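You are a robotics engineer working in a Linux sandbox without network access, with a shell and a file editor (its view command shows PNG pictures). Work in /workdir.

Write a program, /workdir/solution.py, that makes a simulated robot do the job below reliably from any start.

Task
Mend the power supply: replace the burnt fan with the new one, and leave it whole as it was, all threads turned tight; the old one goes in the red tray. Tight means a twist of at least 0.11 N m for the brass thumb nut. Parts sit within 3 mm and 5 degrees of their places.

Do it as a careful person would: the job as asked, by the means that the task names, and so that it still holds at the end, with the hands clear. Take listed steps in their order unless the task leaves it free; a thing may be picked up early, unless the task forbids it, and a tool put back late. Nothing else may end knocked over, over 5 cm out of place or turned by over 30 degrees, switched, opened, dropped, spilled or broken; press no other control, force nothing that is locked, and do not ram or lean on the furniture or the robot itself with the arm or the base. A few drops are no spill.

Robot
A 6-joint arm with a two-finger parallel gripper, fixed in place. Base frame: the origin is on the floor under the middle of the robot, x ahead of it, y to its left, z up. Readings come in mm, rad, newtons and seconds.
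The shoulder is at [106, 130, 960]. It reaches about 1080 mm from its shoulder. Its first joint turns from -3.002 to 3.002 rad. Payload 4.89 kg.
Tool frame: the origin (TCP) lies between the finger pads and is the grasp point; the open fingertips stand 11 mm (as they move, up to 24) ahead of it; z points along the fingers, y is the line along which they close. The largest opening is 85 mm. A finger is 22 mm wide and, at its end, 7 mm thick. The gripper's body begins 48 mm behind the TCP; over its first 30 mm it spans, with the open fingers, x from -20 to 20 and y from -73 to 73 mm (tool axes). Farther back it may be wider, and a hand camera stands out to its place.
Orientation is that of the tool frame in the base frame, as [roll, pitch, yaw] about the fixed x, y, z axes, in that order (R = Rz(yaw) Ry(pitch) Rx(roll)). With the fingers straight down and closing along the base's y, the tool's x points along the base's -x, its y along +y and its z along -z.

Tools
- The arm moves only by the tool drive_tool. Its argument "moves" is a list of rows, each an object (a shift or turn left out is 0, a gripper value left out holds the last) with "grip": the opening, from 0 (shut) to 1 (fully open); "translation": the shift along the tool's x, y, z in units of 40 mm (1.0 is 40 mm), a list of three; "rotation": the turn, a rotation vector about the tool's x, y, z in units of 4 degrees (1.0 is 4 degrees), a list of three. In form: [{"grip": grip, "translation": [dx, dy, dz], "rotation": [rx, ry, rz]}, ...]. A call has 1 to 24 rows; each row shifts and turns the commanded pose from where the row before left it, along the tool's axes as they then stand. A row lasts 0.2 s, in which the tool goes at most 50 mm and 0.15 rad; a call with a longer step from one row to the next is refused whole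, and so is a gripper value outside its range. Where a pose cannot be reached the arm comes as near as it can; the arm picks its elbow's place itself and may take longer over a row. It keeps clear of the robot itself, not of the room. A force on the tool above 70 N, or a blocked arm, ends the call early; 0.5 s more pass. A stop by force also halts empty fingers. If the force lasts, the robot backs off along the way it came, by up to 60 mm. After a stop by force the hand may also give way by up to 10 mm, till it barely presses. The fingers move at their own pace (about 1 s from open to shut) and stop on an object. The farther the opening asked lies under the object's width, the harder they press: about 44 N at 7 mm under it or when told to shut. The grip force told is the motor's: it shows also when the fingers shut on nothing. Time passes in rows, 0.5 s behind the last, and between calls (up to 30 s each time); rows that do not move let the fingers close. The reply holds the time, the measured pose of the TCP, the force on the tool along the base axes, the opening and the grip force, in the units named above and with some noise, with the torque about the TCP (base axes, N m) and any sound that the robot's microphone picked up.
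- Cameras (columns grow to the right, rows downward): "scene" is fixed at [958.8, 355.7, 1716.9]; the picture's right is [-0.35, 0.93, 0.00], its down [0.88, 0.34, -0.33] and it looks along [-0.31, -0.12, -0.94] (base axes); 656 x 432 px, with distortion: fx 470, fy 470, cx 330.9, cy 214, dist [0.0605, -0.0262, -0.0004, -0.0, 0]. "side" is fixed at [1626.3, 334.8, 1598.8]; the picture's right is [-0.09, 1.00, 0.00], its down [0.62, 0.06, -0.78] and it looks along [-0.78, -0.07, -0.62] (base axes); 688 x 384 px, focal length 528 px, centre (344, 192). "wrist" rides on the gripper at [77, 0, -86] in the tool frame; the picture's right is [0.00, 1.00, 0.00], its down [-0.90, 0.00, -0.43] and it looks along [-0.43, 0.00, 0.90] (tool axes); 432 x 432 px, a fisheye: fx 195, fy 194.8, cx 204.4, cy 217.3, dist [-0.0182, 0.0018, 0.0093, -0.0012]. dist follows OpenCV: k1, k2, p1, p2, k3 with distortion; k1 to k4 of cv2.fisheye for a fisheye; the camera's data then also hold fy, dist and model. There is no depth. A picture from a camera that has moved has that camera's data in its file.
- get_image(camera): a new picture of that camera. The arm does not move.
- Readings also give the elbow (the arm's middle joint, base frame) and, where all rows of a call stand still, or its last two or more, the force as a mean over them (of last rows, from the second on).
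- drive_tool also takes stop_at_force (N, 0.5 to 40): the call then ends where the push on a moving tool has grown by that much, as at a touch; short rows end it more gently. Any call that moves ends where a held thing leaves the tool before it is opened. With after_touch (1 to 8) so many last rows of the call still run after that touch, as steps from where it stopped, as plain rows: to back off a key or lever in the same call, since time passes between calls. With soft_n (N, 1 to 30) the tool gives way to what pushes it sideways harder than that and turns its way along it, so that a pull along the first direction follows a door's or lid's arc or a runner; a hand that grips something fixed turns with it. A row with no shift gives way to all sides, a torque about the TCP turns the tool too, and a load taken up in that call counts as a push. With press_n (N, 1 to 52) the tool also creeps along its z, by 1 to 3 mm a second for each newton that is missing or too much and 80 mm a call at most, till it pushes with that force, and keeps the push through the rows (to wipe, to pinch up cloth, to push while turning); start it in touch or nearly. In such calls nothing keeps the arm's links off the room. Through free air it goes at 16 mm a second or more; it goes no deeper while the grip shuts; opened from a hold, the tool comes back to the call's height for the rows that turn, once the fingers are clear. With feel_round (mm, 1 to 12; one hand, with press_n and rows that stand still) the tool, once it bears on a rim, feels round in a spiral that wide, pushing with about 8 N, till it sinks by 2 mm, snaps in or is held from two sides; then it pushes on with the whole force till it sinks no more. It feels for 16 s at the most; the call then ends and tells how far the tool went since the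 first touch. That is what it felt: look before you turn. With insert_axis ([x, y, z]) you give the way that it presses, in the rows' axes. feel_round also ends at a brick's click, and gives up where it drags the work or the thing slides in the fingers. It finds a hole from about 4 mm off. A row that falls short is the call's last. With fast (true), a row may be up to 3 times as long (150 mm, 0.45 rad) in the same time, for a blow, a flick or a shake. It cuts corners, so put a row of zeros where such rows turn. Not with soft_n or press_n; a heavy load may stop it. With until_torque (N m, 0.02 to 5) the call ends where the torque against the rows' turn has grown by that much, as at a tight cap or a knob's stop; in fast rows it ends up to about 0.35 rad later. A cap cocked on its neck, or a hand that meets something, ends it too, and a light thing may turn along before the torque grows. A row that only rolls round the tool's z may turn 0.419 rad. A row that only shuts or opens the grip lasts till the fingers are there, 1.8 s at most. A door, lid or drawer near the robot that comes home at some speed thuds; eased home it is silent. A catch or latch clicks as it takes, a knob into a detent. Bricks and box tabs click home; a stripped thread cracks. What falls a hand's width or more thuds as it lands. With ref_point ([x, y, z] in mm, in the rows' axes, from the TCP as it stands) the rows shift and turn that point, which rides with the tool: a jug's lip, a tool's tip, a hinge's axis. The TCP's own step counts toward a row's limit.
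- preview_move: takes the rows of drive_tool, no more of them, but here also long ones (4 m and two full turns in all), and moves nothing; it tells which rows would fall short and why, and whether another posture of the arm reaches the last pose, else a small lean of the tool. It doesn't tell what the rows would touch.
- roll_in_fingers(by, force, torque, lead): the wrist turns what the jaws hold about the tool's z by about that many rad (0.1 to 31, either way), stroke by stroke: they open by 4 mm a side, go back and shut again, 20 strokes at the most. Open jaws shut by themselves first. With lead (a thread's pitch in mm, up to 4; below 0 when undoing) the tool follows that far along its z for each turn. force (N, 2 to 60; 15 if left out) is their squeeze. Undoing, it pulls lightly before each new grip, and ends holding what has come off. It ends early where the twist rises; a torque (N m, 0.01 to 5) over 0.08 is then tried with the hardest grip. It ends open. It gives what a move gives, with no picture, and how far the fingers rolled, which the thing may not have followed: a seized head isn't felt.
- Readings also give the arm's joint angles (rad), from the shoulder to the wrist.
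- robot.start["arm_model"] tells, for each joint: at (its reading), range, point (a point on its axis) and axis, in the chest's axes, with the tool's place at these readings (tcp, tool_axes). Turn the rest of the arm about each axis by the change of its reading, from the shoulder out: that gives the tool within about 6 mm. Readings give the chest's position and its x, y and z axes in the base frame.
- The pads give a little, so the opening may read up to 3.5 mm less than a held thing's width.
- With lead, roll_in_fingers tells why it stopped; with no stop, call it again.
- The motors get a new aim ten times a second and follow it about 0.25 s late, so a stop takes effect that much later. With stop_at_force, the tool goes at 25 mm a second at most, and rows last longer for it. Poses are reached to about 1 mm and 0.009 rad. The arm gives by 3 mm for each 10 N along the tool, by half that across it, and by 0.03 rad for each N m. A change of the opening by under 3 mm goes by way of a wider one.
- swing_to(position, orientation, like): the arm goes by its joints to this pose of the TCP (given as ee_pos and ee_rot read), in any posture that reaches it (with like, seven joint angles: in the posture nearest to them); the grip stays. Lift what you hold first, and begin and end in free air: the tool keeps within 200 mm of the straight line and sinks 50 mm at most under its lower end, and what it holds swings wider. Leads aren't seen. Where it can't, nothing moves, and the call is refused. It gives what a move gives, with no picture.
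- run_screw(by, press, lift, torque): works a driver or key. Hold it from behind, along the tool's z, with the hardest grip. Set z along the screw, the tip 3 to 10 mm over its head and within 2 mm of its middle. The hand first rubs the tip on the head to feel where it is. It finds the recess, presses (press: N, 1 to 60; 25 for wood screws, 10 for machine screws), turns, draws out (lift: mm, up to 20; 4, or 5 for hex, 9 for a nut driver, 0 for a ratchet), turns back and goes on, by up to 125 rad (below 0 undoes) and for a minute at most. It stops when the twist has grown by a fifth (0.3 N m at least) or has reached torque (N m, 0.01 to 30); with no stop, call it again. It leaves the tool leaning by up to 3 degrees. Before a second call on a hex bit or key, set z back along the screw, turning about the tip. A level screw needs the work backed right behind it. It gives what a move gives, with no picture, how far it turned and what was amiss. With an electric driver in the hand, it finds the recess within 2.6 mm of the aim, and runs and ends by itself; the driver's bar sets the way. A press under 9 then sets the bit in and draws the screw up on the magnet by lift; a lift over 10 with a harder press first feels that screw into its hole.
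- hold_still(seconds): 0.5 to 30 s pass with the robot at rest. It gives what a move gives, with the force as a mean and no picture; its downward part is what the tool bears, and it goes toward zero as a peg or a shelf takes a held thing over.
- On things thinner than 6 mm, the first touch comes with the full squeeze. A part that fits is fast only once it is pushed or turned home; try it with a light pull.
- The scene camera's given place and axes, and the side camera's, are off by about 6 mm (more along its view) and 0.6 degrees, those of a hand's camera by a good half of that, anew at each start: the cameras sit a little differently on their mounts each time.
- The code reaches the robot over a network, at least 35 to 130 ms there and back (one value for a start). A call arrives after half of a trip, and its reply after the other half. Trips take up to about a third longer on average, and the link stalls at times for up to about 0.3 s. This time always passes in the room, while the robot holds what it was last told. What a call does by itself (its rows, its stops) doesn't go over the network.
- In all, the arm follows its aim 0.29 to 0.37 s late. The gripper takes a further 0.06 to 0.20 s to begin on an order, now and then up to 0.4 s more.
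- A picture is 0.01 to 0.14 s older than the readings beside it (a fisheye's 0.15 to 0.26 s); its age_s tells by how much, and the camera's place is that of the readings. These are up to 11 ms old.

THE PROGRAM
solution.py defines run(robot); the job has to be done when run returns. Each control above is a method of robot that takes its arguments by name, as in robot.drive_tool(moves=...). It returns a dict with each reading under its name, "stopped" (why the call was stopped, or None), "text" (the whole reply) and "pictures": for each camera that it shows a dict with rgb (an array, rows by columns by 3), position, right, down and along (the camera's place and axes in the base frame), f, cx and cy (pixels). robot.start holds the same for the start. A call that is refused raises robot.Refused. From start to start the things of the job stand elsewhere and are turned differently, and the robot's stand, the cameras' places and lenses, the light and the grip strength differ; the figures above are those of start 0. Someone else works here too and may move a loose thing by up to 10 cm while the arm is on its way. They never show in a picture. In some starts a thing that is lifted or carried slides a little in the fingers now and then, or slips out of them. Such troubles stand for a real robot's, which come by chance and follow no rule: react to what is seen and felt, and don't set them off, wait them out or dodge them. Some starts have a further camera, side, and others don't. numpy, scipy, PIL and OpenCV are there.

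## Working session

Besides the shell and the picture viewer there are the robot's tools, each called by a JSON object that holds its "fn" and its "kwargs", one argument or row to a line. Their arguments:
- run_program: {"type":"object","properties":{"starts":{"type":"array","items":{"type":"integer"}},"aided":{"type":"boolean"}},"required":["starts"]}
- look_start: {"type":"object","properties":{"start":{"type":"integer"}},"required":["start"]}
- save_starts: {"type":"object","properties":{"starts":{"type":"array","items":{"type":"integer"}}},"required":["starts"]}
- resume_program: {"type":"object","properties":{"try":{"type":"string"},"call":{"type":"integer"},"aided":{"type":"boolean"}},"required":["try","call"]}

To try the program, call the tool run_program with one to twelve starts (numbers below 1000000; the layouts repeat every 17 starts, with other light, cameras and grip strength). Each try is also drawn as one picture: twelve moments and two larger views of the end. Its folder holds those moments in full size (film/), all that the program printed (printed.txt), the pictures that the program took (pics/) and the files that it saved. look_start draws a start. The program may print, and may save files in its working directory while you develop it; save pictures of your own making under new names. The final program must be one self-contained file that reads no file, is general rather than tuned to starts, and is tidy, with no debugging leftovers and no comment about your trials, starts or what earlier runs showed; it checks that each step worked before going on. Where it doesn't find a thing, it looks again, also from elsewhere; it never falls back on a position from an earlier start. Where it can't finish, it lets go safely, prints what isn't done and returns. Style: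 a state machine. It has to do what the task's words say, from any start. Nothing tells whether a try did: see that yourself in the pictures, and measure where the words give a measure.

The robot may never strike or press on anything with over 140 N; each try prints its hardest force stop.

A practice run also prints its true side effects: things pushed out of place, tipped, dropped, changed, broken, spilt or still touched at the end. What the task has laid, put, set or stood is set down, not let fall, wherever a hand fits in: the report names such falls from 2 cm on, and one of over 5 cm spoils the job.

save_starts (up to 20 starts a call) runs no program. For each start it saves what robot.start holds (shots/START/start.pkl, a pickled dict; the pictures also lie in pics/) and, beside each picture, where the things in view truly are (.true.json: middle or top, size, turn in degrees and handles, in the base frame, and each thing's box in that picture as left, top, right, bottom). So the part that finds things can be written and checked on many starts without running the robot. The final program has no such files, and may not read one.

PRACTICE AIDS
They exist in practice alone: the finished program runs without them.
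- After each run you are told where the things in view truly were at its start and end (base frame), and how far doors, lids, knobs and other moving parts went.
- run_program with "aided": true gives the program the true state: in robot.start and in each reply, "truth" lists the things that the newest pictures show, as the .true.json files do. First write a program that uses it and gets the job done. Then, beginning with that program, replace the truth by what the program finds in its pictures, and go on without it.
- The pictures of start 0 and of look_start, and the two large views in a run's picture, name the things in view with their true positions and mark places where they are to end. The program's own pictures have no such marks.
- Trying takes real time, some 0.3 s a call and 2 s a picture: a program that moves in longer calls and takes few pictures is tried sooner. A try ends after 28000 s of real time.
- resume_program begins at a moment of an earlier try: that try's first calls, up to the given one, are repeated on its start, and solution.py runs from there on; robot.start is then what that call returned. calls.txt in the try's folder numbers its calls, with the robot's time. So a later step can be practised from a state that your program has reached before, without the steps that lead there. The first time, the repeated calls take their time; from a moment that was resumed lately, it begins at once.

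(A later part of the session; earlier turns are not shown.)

```bash
cd /workdir && ls && ls dev && wc -l dev/p*.py
```

```text
__pycache__
build.sh
dev
pics
runs
shots
solution.py
start0
v
base.py
cam.py
dbg.py
dbg2.py
e1.py
e2.py
e3.py
e4.py
e5.py
e6.py
e7.py
e8.py
e9.py
mont.py
mount0.py
p1_head.py
p2_vision.py
p3_arm.py
p4_bench.py
p5_hand.py
p6_job.py
rep.sh
t1.py
t10.py
t11.py
t12.py
t13.py
t14.py
t15.py
t16.py
t17.py
t2.py
t3.py
t4.py
   78 dev/p1_head.py
  226 dev/p2_vision.py
  166 dev/p3_arm.py
  205 dev/p4_bench.py
  155 dev/p5_hand.py
  300 dev/p6_job.py
 1130 total
```

```bash
cd /workdir && cat dev/p1_head.py dev/p2_vision.py
```

```text
"""Replace the burnt fan of the power supply with the new one.

Lengths are in mm and angles in rad. The supply's frame has its origin in the middle of the fan
seat, on the lid, with x pointing away from the label and z up.
"""
from collections import Counter
from enum import Enum, auto

import cv2
import numpy as np
from scipy.optimize import least_squares
from scipy.spatial.transform import Rotation

UP = np.array([0.0, 0.0, 1.0])
QUARTER = np.pi / 2


# ---------------------------------------------------------------- geometry

def wrap(angle, period=2 * np.pi):
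    return (angle + period / 2) % period - period / 2


def turn(vector):
    return Rotation.from_rotvec(vector).as_matrix()


def turn_between(start, end):
    """The rotation vector, in the axes of start, that leads to end."""
    return Rotation.from_matrix(start.T @ end).as_rotvec()


class Pose:
    """A place p with axes R."""

    def __init__(self, p, R):
        self.p, self.R = np.array(p, float), R

    @staticmethod
    def level(p, yaw):
        return Pose(p, turn(yaw * UP))

    @staticmethod
    def downward(p, yaw, lean=0.0):
        """The tool with its fingers down and its camera towards yaw; lean tips the camera down."""
        return Pose(p, turn(yaw * UP) @ np.diag([1.0, -1.0, -1.0]) @ turn([0.0, -lean, 0.0]))

    @property
    def yaw(self):
        return np.arctan2(self.R[1, 0], self.R[0, 0])

    @property
    def tilt(self):
        return np.arccos(min(1.0, abs(self.R[2, 2])))

    def at(self, points):
        return np.asarray(points, float) @ self.R.T + self.p

    def local(self, points):
        return (np.asarray(points, float) - self.p) @ self.R

    def inverse(self):
        return Pose(-self.R.T @ self.p, self.R.T)

    def raised(self, height):
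        return Pose(self.p + height * UP, self.R)

    def nudged(self, step):
        """Shifted by step[:3] and turned by step[3:], both in its own axes."""
        return Pose(self.at(step[:3]), self.R @ turn(step[3:]))

    def facing(self, yaw, period=QUARTER):
        """Of the poses that a square part looks alike in, the one turned nearest to yaw."""
        return Pose(self.p, self.R @ turn(np.round(wrap(yaw - self.yaw) / period) * period * UP))

    def __matmul__(self, other):
        return Pose(self.at(other.p), self.R @ other.R)


# ---------------------------------------------------------------- pictures

RED, GREY, REDNESS = (1.0, 0.0, 0.0), (0.3, 0.4, 0.3), (1.0, -1.0, 0.0)
BLUENESS, YELLOWNESS, BROWNNESS = (-0.4, 0.0, 1.0), (1.0, 0.0, -0.7), (1.0, 0.0, -0.5)
YAW_STEP = 0.06


def given_camera(picture):
    axes = np.array([picture["right"], picture["down"], picture["along"]]).T
    return Pose(picture["position"], Rotation.from_matrix(axes).as_matrix())


class View:
    """A picture with the pose of its camera and, for the hand camera, that of the tool."""

    def __init__(self, picture, camera, tool=None):
        self.data, self.camera, self.tool = picture, camera, tool
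        self.rgb = picture["rgb"].astype(np.float32)

    def pixels(self, points):
        x, y, z = np.moveaxis(self.camera.local(points), -1, 0)
        k = self.data.get("dist", np.zeros(5))
        if self.data.get("model") == "fisheye":
            radius = np.hypot(x, y) + 1e-9
            angle = np.arctan2(radius, z)
            gain = angle * np.polyval([k[3], k[2], k[1], k[0], 1.0], angle ** 2) / radius
            x, y, seen = x * gain, y * gain, angle < 1.05
        else:
            x, y, ahead = x / np.maximum(z, 1.0), y / np.maximum(z, 1.0), z > 1.0
            r2 = x * x + y * y
            gain = np.polyval([k[4], k[1], k[0], 1.0], r2)
            x, y = (x * gain + 2 * k[2] * x * y + k[3] * (r2 + 2 * x * x),
                    y * gain + 2 * k[3] * x * y + k[2] * (r2 + 2 * y * y))
            seen = ahead & (r2 < 1.5)
        f = self.data["f"]
        column, row = f * x + self.data["cx"], self.data.get("fy", f) * y + self.data["cy"]
        return np.where(seen, column, -9).astype(np.float32), np.where(seen, row, -9).astype(np.float32)

    def colours(self, points):
        """The colours at a two-dimensional array of points; black outside the picture."""
        return cv2.remap(self.rgb, *self.pixels(points), cv2.INTER_CUBIC)

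    def plan(self, middle, reach, cell):
        """A top view of the level plane through middle: its colours and the points they lie at."""
        steps = np.arange(-round(reach / cell), round(reach / cell) + 1) * cell
        x, y = np.meshgrid(steps, steps)
        points = np.dstack([x, y, np.zeros_like(x)]) + middle
        return self.colours(points), points


class Outline:
    """The edges of a flat face: points, normals towards the brighter side, and their groups.

    It looks alike after a turn by period, is searched for in cells of that size, its edges are
    traced within reach, and a match has to score least.
    """

    def __init__(self, channel, period, least, cell=1.0, reach=1.6):
        self.channel, self.period, self.least, self.cell, self.reach = np.float32(channel), period, least, cell, reach
        self.points, self.normals, self.groups = np.zeros((0, 3)), np.zeros((0, 3)), np.zeros(0, int)

    def add(self, points, normals, group, z=0.0):
        self.points = np.vstack([self.points, np.c_[points, np.full(len(points), z)]])
        self.normals = np.vstack([self.normals, np.c_[normals, np.zeros(len(points))]])
        self.groups = np.r_[self.groups, np.full(len(points), group)]
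        return self

    def circle(self, radius, sign, count, group, middles=((0, 0),), z=0.0, off_axes=0.0):
        angles = (np.arange(count) + 0.5) * 2 * np.pi / count
        outward = np.c_[np.cos(angles), np.sin(angles)]
        outward = outward[np.abs(radius * outward).min(axis=1) >= off_axes]
        for middle in middles:
            self.add(middle + radius * outward, sign * outward, group, z)
        return self

    def box(self, half_x, half_y, count, group):
        along = np.linspace(-0.8, 0.8, count)[:, None]
        for normal in AXES:
            self.add((normal + along * normal[::-1]) * (half_x, half_y), np.tile(-normal, (count, 1)), group)
        return self


def guard_outline():
    outline = Outline(BLUENESS, QUARTER, 0.55).circle(2.4, 1, 16, 0, CORNERS).box(25, 25, 14, 1)
    for axis in AXES:
        for side in (axis[::-1], -axis[::-1]):
            outline.add(np.outer([9.2, 14.8, 20.0, 20.8], axis) + 1.5 * side, np.tile(-side, (4, 1)), 2)
    for group, (radius, sign) in enumerate([(7.8, -1), (10.7, 1), (13.4, -1), (16.2, 1), (18.8, -1), (22.1, 1)], 3):
        outline.circle(radius, sign, 4 * round(0.6 * radius), group, off_axes=2.5)
    return outline


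AXES = np.array([(1, 0), (0, 1), (-1, 0), (0, -1)])
CORNERS = np.array([(20.0, 20.0), (-20.0, 20.0), (-20.0, -20.0), (20.0, -20.0)])
VENT_HOLES = [(4.81 * i, 4.81 * j) for i in range(-4, 5) for j in range(-4, 5) if i * i + j * j <= 17]

GUARD_FACE = guard_outline()
NEW_FAN_FACE = (Outline(RED, QUARTER, 0.5).circle(2.4, 1, 24, 0, CORNERS)
                .circle(8.8, 1, 40, 1, z=-1.4).circle(10.9, -1, 24, 2, z=-1.4))
NEW_FAN_SHAPE = Outline(RED, QUARTER, 0.66, cell=2.0).box(25, 25, 10, 0).circle(8.5, 1, 30, 1)
OLD_FAN_FACE = (Outline(BROWNNESS, QUARTER, 0.42).circle(2.4, 1, 12, 0, CORNERS)
                .circle(8.8, 1, 24, 1, z=-1.4).circle(22.3, 1, 60, 2))
NUT_FACE = Outline(YELLOWNESS, YAW_STEP, 0.62, reach=1.4).circle(2.0, 1, 24, 0).circle(7.5, -1, 40, 1)
VENT_FACE = Outline(GREY, QUARTER, 0.5, reach=1.1).circle(1.4, 1, 8, 0, VENT_HOLES)
LID_EDGE = Outline(GREY, np.pi, 0.55, cell=3.0, reach=3.5).box(73.9, 49.3, 30, 0)
TRAY_RIM = Outline(REDNESS, np.pi, 0.5, cell=3.0, reach=4.0).box(50, 55, 30, 0)


def search(view, outline, middle, reach, count=1, yaw=None):
    """The scores and level poses, at middle's height and within reach, that match the outline best."""
    cell = outline.cell
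    size = int(np.ceil(np.linalg.norm(outline.points, axis=1).max() / cell)) + 1
    colours, points = view.plan(middle, reach + size * cell, cell)
    image = cv2.GaussianBlur(colours @ outline.channel, (0, 0), 0.6)
    slopes = np.dstack([cv2.Sobel(image, cv2.CV_32F, *order) / 8 for order in ((1, 0), (0, 1))])
    slopes /= np.linalg.norm(slopes, axis=2, keepdims=True) + 2.0
    yaws = np.arange(0, outline.period, YAW_STEP) if yaw is None else np.array([yaw])
    scores = []
    for angle in yaws:
        R = turn(angle * UP)
        cells = np.round(outline.points @ R.T / cell).astype(int) + size
        template = np.zeros((2 * size + 1, 2 * size + 1, 2), np.float32)
        np.add.at(template, (cells[:, 1], cells[:, 0]), (outline.normals @ R.T)[:, :2])
        scores.append(cv2.matchTemplate(slopes, template, cv2.TM_CCORR) / len(cells))
    best, best_yaw = np.max(scores, axis=0), yaws[np.argmax(scores, axis=0)]
    found = []
    for _ in range(count):
        row, column = np.unravel_index(best.argmax(), best.shape)
        found.append((best[row, column], Pose.level(points[row + size, column + size], best_yaw[row, column])))
        cv2.circle(best, (int(column), int(row)), size, -1.0, -1)
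    return found


def agreement(view, pose, outline):
    """How well the picture's edges bear out the outline at this pose, from -1 to 1."""
    ends = outline.points + np.array([0.5, -0.5])[:, None, None] * outline.normals
    brighter, darker = view.colours(pose.at(ends)) @ outline.channel
    return float(np.mean((brighter - darker) / (np.abs(brighter - darker) + 6.0)))


def trace(view, pose, outline, reach):
    """Rays (camera axes) to the edges found beside the outline's points, and how clear they are."""
    offsets = np.linspace(-reach, reach, 25)
    lines = outline.points[:, None] + offsets[:, None] * outline.normals[:, None]
    half = 0.2 * outline.reach * outline.normals[:, None]
    rise = (view.colours(pose.at(lines + half)) - view.colours(pose.at(lines - half))) @ outline.channel
    peak = rise.argmax(axis=1)
    inside = (peak > 0) & (peak < len(offsets) - 1)
    peak = np.clip(peak, 1, len(offsets) - 2)
    before, top, after = (rise[np.arange(len(peak)), peak + k] for k in (-1, 0, 1))
    shift = np.clip(0.5 * (after - before) / np.maximum(2 * top - before - after, 1e-3), -1, 1)
    offset = offsets[peak] + shift * (offsets[1] - offsets[0])
    rays = view.camera.local(pose.at(outline.points + offset[:, None] * outline.normals))
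    return rays, inside * np.clip((top - 1.5) / 4.0, 0, 1)


def misfit(camera, pose, outline, rays, clarity):
    """How far the rays miss the outline. Blur widens a group's edges alike, so that is left out."""
    eye, directions = pose.local(camera.p), rays @ camera.R.T @ pose.R
    hits = eye - directions * ((eye[2] - outline.points[:, 2:]) / directions[:, 2:])
    errors = np.sum((hits - outline.points) * outline.normals, axis=1)
    weights = clarity * np.exp(-(errors / 0.8) ** 2) + 1e-9
    swell = np.bincount(outline.groups, errors * weights) / (np.bincount(outline.groups, weights) + 1e-9)
    return errors - np.clip(swell, -0.5, 0.5)[outline.groups]


# What a fit may change: shifts along x, y, z are 0, 1, 2 and turns about them 3, 4, 5.
LEVEL, LEVEL_ANY_HEIGHT, HEIGHT, IN_FINGERS = [0, 1, 5], [0, 1, 2, 5], [2], [0, 1, 2, 4, 5]


def fit(view, pose, outline, freedoms=LEVEL):
    """Refines a pose on the picture's edges. Gives it with the share of the outline that was seen."""
    spread = np.eye(6)[freedoms] * (1, 1, 1, 0.03, 0.03, 0.03)
    for reach in (1.3, 1.0, 0.7, 0.6):
        rays, clarity = trace(view, pose, outline, reach * outline.reach)

        def errors(step):
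            missed = misfit(view.camera, pose.nudged(step @ spread), outline, rays, clarity)
            return np.r_[clarity * missed, 0.05 * step]

        solved = least_squares(errors, np.zeros(len(spread)), loss="cauchy", f_scale=0.2 * reach * outline.reach)
        pose = pose.nudged(solved.x @ spread)
    close = np.abs(misfit(view.camera, pose, outline, rays, clarity)) < 0.25 * outline.reach
    return pose, float(np.mean(close & (clarity > 0.3)))


def match(view, outline, guess, reach, freedoms=LEVEL, any_yaw=True):
    """The level pose of the outline within reach of a guess, or None."""
    (score, pose), = search(view, outline, guess.p, reach, yaw=None if any_yaw else guess.yaw)
    pose, share = fit(view, pose.facing(guess.yaw, outline.period), outline, freedoms)
    return pose if score > outline.least * (1.0 if any_yaw else 0.75) and share > 0.3 else None


def match_height(view, outline, guess, freedoms):
    """The pose of an outline that may lie some millimetres over or under a guess, or None."""
    pose = max((guess.raised(height) for height in np.arange(-9, 6, 0.5)), key=lambda p: agreement(view, p, outline))
    pose, share = fit(view, pose, outline, freedoms)
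    return pose if share > 0.35 else None


def calibrate(views, poses, outline, mount):
    """The hand camera's pose on the tool, from several views of one level face that stands still.

    Gives it with the face's pose and the typical miss.
    """
    traces = [trace(view, pose, outline, 0.6 * outline.reach) for view, pose in zip(views, poses)]
    weights = [clarity for _, clarity in traces]

    def unpack(unknowns):
        return (mount.nudged(unknowns[:6] * (1, 1, 1, 0.002, 0.002, 0.002)),
                Pose.level(poses[0].p + unknowns[6:9], poses[0].yaw + 0.03 * unknowns[9]))

    def misses(unknowns):
        camera, face = unpack(unknowns)
        return [misfit(view.tool @ camera, face, outline, *traced) for view, traced in zip(views, traces)]

    def errors(unknowns):
        return np.concatenate([w * m for w, m in zip(weights, misses(unknowns))] + [0.3 * unknowns[:6]])

    unknowns = np.zeros(10)
    for _ in range(4):
        unknowns = least_squares(errors, unknowns).x
        weights = [clarity / np.hypot(1, m / 0.3) for (_, clarity), m in zip(traces, misses(unknowns))]
    return (*unpack(unknowns), float(np.median(np.abs(np.concatenate(misses(unknowns))))))
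```

```bash
cd /workdir && cat dev/p3_arm.py dev/p4_bench.py
```

```text
# ---------------------------------------------------------------- the arm

WRIST_HEIGHT = 242.0    # from the TCP back to the wrist's axes
BUMP = 8.0              # N; more than this on a free way means that something was met


class Setback(Exception):
    """A step did not work; it may be tried again after a new look."""


class Slipped(Setback):
    """What was held has left the fingers."""


def finger_reach(opening):
    """How far the fingertips stand ahead of the TCP at this opening."""
    return np.interp(opening, (0, 24, 38, 50, 60, 72, 85), (24.1, 23.9, 22.7, 20.8, 18.9, 15.6, 11.0))


class Arm:
    """The robot's controls in terms of poses in the base frame."""

    def __init__(self, robot):
        self.robot, self.reading = robot, robot.start
        self.model = robot.start["arm_model"]
        self.chest = Pose(robot.start["chest position"], np.array(robot.start["chest axes"]).T)
        self.mount = self.tool.inverse() @ given_camera(robot.start["pictures"]["wrist"])

    @property
    def tool(self):
        return Pose(self.reading["ee_pos"], Rotation.from_euler("xyz", self.reading["ee_rot"]).as_matrix())

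    @property
    def width(self):
        return self.reading["width"]

    @property
    def roll(self):
        return self.reading["joint angles"][-1]

    def call(self, control, **arguments):
        """Runs a control and gives why it stopped early, or an empty string."""
        try:
            self.reading = getattr(self.robot, control)(**arguments)
        except self.robot.Refused as refusal:
            raise Setback(f"{control} was refused: {refusal}") from refusal
        stopped = self.reading["stopped"] or ""
        if "left the tool" in stopped:
            raise Slipped("the part slipped out of the fingers")
        if "passed its limit" in stopped or "blocked" in stopped:
            raise Setback("the arm met something")
        return stopped

    def drive(self, rows, **options):
        for first in range(0, len(rows), 24):
            stopped = self.call("drive_tool", moves=rows[first:first + 24], **options)
            if stopped:
                return stopped
        return ""

    @staticmethod
    def row(shift=np.zeros(3), rotation=np.zeros(3)):
        return {"translation": (np.asarray(shift) / 40).tolist(), "rotation": (np.degrees(rotation) / 4).tolist()}

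    def forward(self, angles):
        pose = Pose(self.model["tcp"], np.array(self.model["tool_axes"]).T)
        for angle, zero, point, axis in reversed(list(zip(angles, *(self.model[k] for k in ("at", "point", "axis"))))):
            R = turn((angle - zero) * np.array(axis))
            pose = Pose(R @ (pose.p - point) + point, R @ pose.R)
        return self.chest @ pose

    def reaches(self, target):
        """Whether the arm gets there with its elbow still a little bent and its wrist within range."""
        angles = np.array(self.model["at"])
        swing = wrap(self.bearing(target.p) - self.bearing(self.forward(angles).p))
        angles[0] += swing
        angles[-1] = wrap(angles[-1] + swing - target.yaw + self.forward(self.model["at"]).yaw)
        low, high = (np.array(self.model["range"]) + (0.12, -0.12)).T
        low[3] += 0.12
        moving = high > low

        def errors(values):
            angles[moving] = values
            pose = self.forward(angles)
            return np.r_[pose.p - target.p, 300 * turn_between(pose.R, target.R)]

        start = np.clip(angles, low + 0.01, high - 0.01)[moving]
        return least_squares(errors, start, bounds=(low[moving], high[moving]), max_nfev=40).cost < 0.5

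    def within_reach(self, target):
        """The target, leaned outward as far as the arm needs to get there."""
        bearing = self.bearing(target.p)
        for lean in np.arange(0, 0.65, 0.05):
            leaned = Pose(target.p, turn(lean * np.array([np.sin(bearing), -np.cos(bearing), 0])) @ target.R)
            if self.reaches(leaned):
                return leaned
        raise Setback("the place is out of reach")

    def can_reach(self, point):
        return 350 < np.linalg.norm((point - self.chest.at(self.model["point"][0]))[:2]) < 1030

    def bearing(self, point):
        """The direction from the arm's first axis to a point."""
        x, y, _ = point - self.chest.at(self.model["point"][0])
        return np.arctan2(y, x)

    def move(self, target, stride=35.0, **options):
        """Goes straight to target, stride mm a row, rolling the way that the wrist's range allows."""
        start = self.tool
        roll = self.roll + wrap(self.bearing(target.p) - self.bearing(start.p))
        swing = roll - wrap(roll - target.yaw + start.yaw)
        lean = turn_between(start.R, turn(-swing * UP) @ target.R)
        count = int(np.ceil(max(np.linalg.norm(target.p - start.p) / stride,
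                                np.hypot(swing, np.linalg.norm(lean)) / 0.13, 1)))
        path = [Pose(start.p + share * (target.p - start.p), turn(share * swing * UP) @ start.R @ turn(share * lean))
                for share in np.linspace(0, 1, count + 1)]
        return self.drive([self.row(a.local(b.p), turn_between(a.R, b.R)) for a, b in zip(path, path[1:])], **options)

    def approach(self, target, stride=5.0):
        """Goes slowly to target, where nothing should be in the way."""
        if self.move(target, stride, stop_at_force=BUMP):
            raise Setback("something was in the way")

    def shift(self, step, stride, **options):
        """Shifts the commanded pose by a step in base axes, so that its small offsets are kept."""
        count = max(1, int(np.ceil(np.linalg.norm(step) / stride)))
        return self.drive([self.row(step @ self.tool.R / count)] * count, **options)

    def lower(self, depth, stride=1.0, force=3.0):
        """Sinks by depth at the most, and tells whether something was touched on the way."""
        return bool(self.shift(-depth * UP, stride, stop_at_force=force))

    def settle(self, target, point, within=0.3):
        """Brings a point of the tool frame exactly under or over its place at target.

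        The big joints move in coarse steps, so the last millimetre is made by leaning the wrist.
        """
        for attempt in range(14):
            if np.linalg.norm(self.reading["ft_force"]) > BUMP:
                raise Setback("the hand bears on something")
            tool = self.tool
            miss, twist = target.at(point) - tool.at(point), turn_between(tool.R, target.R)
            aside = np.linalg.norm(miss[:2])
            if aside > 1.3 or abs(miss[2]) > 1.2 or np.linalg.norm(twist[:2]) > 0.016:
                self.drive([self.row(0.8 * (target.p - tool.p) @ tool.R, 0.8 * twist)])
            elif aside > within + 0.02 * attempt or abs(twist[2]) > 0.005:
                x, y, _ = 0.8 * miss @ tool.R
                lever = WRIST_HEIGHT + point[2]
                rotation = np.array([-y / lever, x / lever, 0.7 * twist[2]])
                self.drive([self.row(np.cross(rotation, WRIST_HEIGHT * UP), rotation)])
            else:
                return

    def grip(self, opening):
        self.drive([{"grip": opening / 85}])

    def look(self):
        self.drive([self.row()])
        tool = self.tool
        return View(self.robot.get_image(camera="wrist")["pictures"]["wrist"], tool @ self.mount, tool)

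    def overview(self):
        picture = self.robot.get_image(camera="scene")["pictures"]["scene"]
        return View(picture, given_camera(picture))



# ---------------------------------------------------------------- the things on the bench

BENCH_GUESS = 750.0     # for the first look only; the height is measured from then on
STUD_HEIGHT = 35.0      # over the lid
CLEAR_HEIGHT = 72.0     # of the TCP over the lid, where the hand and what it holds pass over everything
FAR_LOOK = 150.0        # of the TCP over the lid, for a look round
SEAT_ON_LID = Pose.level((34.5, 0.0, 0.0), 0.0)


class Thing:
    """Something to be found: its size, its top's outline from near and from afar, and that top's pose."""

    def __init__(self, name, size, face, shape=None):
        self.name, self.face, self.shape = name, face, shape or face
        self.length, self.width, self.height = size
        self.top = None
        self.known = False      # whether it lies at top, or was only last seen there


class Part(Thing):
    """A thing of the supply: how deep it is gripped, where its top belongs and where it may wait."""

    def __init__(self, name, size, face, bite, home, spot=None, shape=None):
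        super().__init__(name, size, face, shape)
        self.bite, self.home, self.spot = bite, home, spot
        self.is_nut = face is NUT_FACE


def inside(box, points):
    """How far points lie inside the ground plan of a box; below 0 outside."""
    top, half_x, half_y = box
    return np.min((half_x, half_y) - np.abs(top.local(points)[..., :2]), axis=-1)


class Bench:
    """Where the things are, and the ways to find them."""

    def __init__(self, arm):
        self.arm, self.vantage = arm, arm.tool
        self.supply = Thing("power supply", (150, 100, 48), LID_EDGE)
        self.tray = Thing("red tray", (100, 110, 22), TRAY_RIM)
        self.old_fan = Part("burnt fan", (50, 50, 20), OLD_FAN_FACE, 15, (0, 0, 20))
        self.new_fan = Part("new fan", (50, 50, 20), NEW_FAN_FACE, 15, (0, 0, 20), shape=NEW_FAN_SHAPE)
        self.guard = Part("fan guard", (50, 50, 8), GUARD_FACE, 6.5, (0, 0, 28), (-83, 0, 8))
        self.nuts = [Part(f"{name} thumb nut", (15, 15, 12), NUT_FACE, 10, None) for name in ("outer", "inner")]
        self.parts = [self.old_fan, self.new_fan, self.guard, *self.nuts]
        self.stack = [self.old_fan, self.guard, *self.nuts]     # what is on the studs, from the lid up

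    @property
    def seat(self):
        return self.supply.top @ SEAT_ON_LID

    @property
    def level(self):
        return self.supply.top.p[2] - self.supply.height if self.supply.top else BENCH_GUESS

    def over_lid(self, height):
        return self.level + self.supply.height + height

    def on_supply(self, point):
        """The pose, square to the supply, at a point of the supply's frame."""
        return self.seat @ Pose.level(point, 0.0)

    def is_over(self, thing, point, margin=0.0):
        return thing.known and inside((thing.top, thing.length / 2, thing.width / 2), point) > -margin

    def boxes(self, but):
        """What stands on the bench, as the poses and half sizes of upright boxes' tops."""
        boxes = [(thing.top, thing.length / 2, thing.width / 2)
                 for thing in (self.supply, *self.parts) if thing.known and thing is not but]
        boxes += [(self.on_supply((*nut.home[:2], STUD_HEIGHT)), 2, 2) for nut in self.nuts
                  if nut.home and but not in self.stack]
        if self.tray.known:
            for x, y in AXES:
                wall = self.tray.top @ Pose.level((47 * x, 52 * y, 0), 0.0)
                boxes.append((wall, 3 if x else 50, 3 if y else 55))
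        return boxes

    def note(self, thing, top):
        """Records where a thing lies. What lies on the supply goes along with it."""
        if thing is self.supply:
            for part in self.parts:
                if part.known and self.is_over(thing, part.top.p):
                    part.top = top @ thing.top.inverse() @ part.top
        thing.top, thing.known = top, True

    # ---- moving about

    def rise(self):
        height = self.over_lid(CLEAR_HEIGHT) - self.arm.tool.p[2]
        if height > 2 and self.arm.shift(height * UP, 5, stop_at_force=BUMP):
            raise Setback("the hand was held back on its way up")

    def travel(self, target, stride=30.0):
        """Goes up, across and gently down to target."""
        self.rise()
        height = max(self.over_lid(CLEAR_HEIGHT), target.p[2], min(self.arm.tool.p[2], self.over_lid(FAR_LOOK)))
        above = Pose((*target.p[:2], height), target.R)
        self.arm.move(self.arm.within_reach(above), stride)
        if height > target.p[2] + 2:
            self.arm.approach(target)

    def good_yaw(self, point):
        """The hand's yaw for work at a point: with the camera over the label, or on the robot's side."""
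        return np.pi + (self.seat.yaw if self.is_over(self.supply, point) else self.arm.bearing(point))

    def look_down(self, point, height=CLEAR_HEIGHT, aside=0.0):
        yaw = self.arm.bearing(point) + np.pi + aside if aside else self.good_yaw(point)
        self.travel(self.arm.within_reach(Pose.downward((*point[:2], self.over_lid(height)), yaw)))
        return self.arm.look()

    # ---- finding

    def supports(self, thing):
        """The boxes that a thing may have come to lie on."""
        bench = (Pose.level((0, 0, self.level), 0.0), np.inf, np.inf)
        return [bench] + [box for box in self.boxes(thing) if thing in self.parts and min(box[1:]) > 20]

    def sightings(self, view, thing, middle, reach):
        """The poses in a wide view at which a thing may lie, the likeliest first."""
        found, supports = [], self.supports(thing)
        for support in supports:
            height = support[0].p[2]
            for score, top in search(view, thing.shape, np.r_[middle[:2], height + thing.height], reach, 3):
                under = max(box[0].p[2] for box in supports if inside(box, top.p) > 0)
                if score > thing.shape.least and under == height and self.may_be(view, thing, top):
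                    found.append((score, top.facing(thing.top.yaw, thing.shape.period) if thing.top else top))
        return [top for _, top in sorted(found, key=lambda hit: -hit[0])[:2]]

    def may_be(self, view, thing, top):
        """Whether a match is not that of a part which looks alike."""
        if thing in self.nuts:
            return not any(self.is_over(nut, top.p) for nut in self.nuts if nut is not thing)
        if thing in (self.old_fan, self.new_fan):
            red, _, blue = view.plan(top.p, 4, 1)[0].mean(axis=(0, 1))
            return (blue > 1.3 * red) == (thing is self.new_fan)
        return True

    def overview(self, aside=0.0):
        """The scene camera's view, with the arm out of the way, and the point in its middle."""
        swung = Pose.level((0, 0, 0), aside / 3) @ self.vantage
        if np.linalg.norm(swung.p - self.arm.tool.p) > 10:
            self.travel(swung)
        view = self.arm.overview()
        along = view.camera.R[:, 2]
        return view, view.camera.p + along * (self.level - view.camera.p[2]) / along[2]

    def guesses(self, thing, aside):
        if thing.known:
            yield thing.top
        if thing.top:
            yield from self.sightings(self.look_down(thing.top.p, FAR_LOOK, aside), thing, thing.top.p, 170)
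        view, middle = self.overview(aside)
        yield from self.sightings(view, thing, middle, 700)

    def find(self, thing):
        """Looks at a thing from above, and for it if it is not there. Gives the view that showed it."""
        height = FAR_LOOK if thing is self.supply else CLEAR_HEIGHT
        freedoms = LEVEL_ANY_HEIGHT if thing is self.supply and not thing.known else LEVEL
        for aside in (0.0, 1.2, -1.2):
            for guess in self.guesses(thing, aside):
                if self.arm.can_reach(guess.p):
                    view = self.look_down(guess.p, height, aside)
                    if self.recognise(view, thing, guess, 32, freedoms):
                        return view
        raise Setback(f"the {thing.name} was not found")

    def recognise(self, view, thing, guess, reach, freedoms=LEVEL):
        top = match(view, thing.face, guess, reach, freedoms)
        if not top or not self.may_be(view, thing, top):
            return False
        self.note(thing, top)
        return True

    def supply_is_there(self, view):
        (_, lid), = search(view, LID_EDGE, self.supply.top.p, 110)
        return np.linalg.norm(lid.p - self.supply.top.p) < 11 and abs(wrap(lid.yaw - self.seat.yaw, np.pi)) < 0.08

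    def locate_seat(self):
        """Measures the seat by what lies on it. Gives the view, or None if that is not as it should be."""
        squares = [part for part in self.stack if not part.is_nut]
        face, height = (squares[-1].face, squares[-1].home[2]) if squares else (VENT_FACE, 0.0)
        self.rise()
        self.arm.grip(62)
        for aside in (0.0, 1.0, -1.0):
            view = self.look_down(self.seat.p, aside=aside)
            if not self.supply_is_there(view):
                self.find(self.supply)
                view = self.look_down(self.seat.p, aside=aside)
            top = match(view, face, self.seat.raised(height), 11, any_yaw=False)
            if top:
                self.note(self.supply, top.raised(-height) @ SEAT_ON_LID.inverse())
                return view
        return None

    def check_stack(self):
        """Looks at the parts on the studs, and measures how high the nuts stand."""
        view = self.locate_seat()
        if not view:
            raise Setback("the parts on the studs do not look as they should")
        for part in self.stack:
            home = self.on_supply(part.home)
            self.note(part, part.is_nut and match_height(view, NUT_FACE, home.raised(5), HEIGHT) or home)
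```

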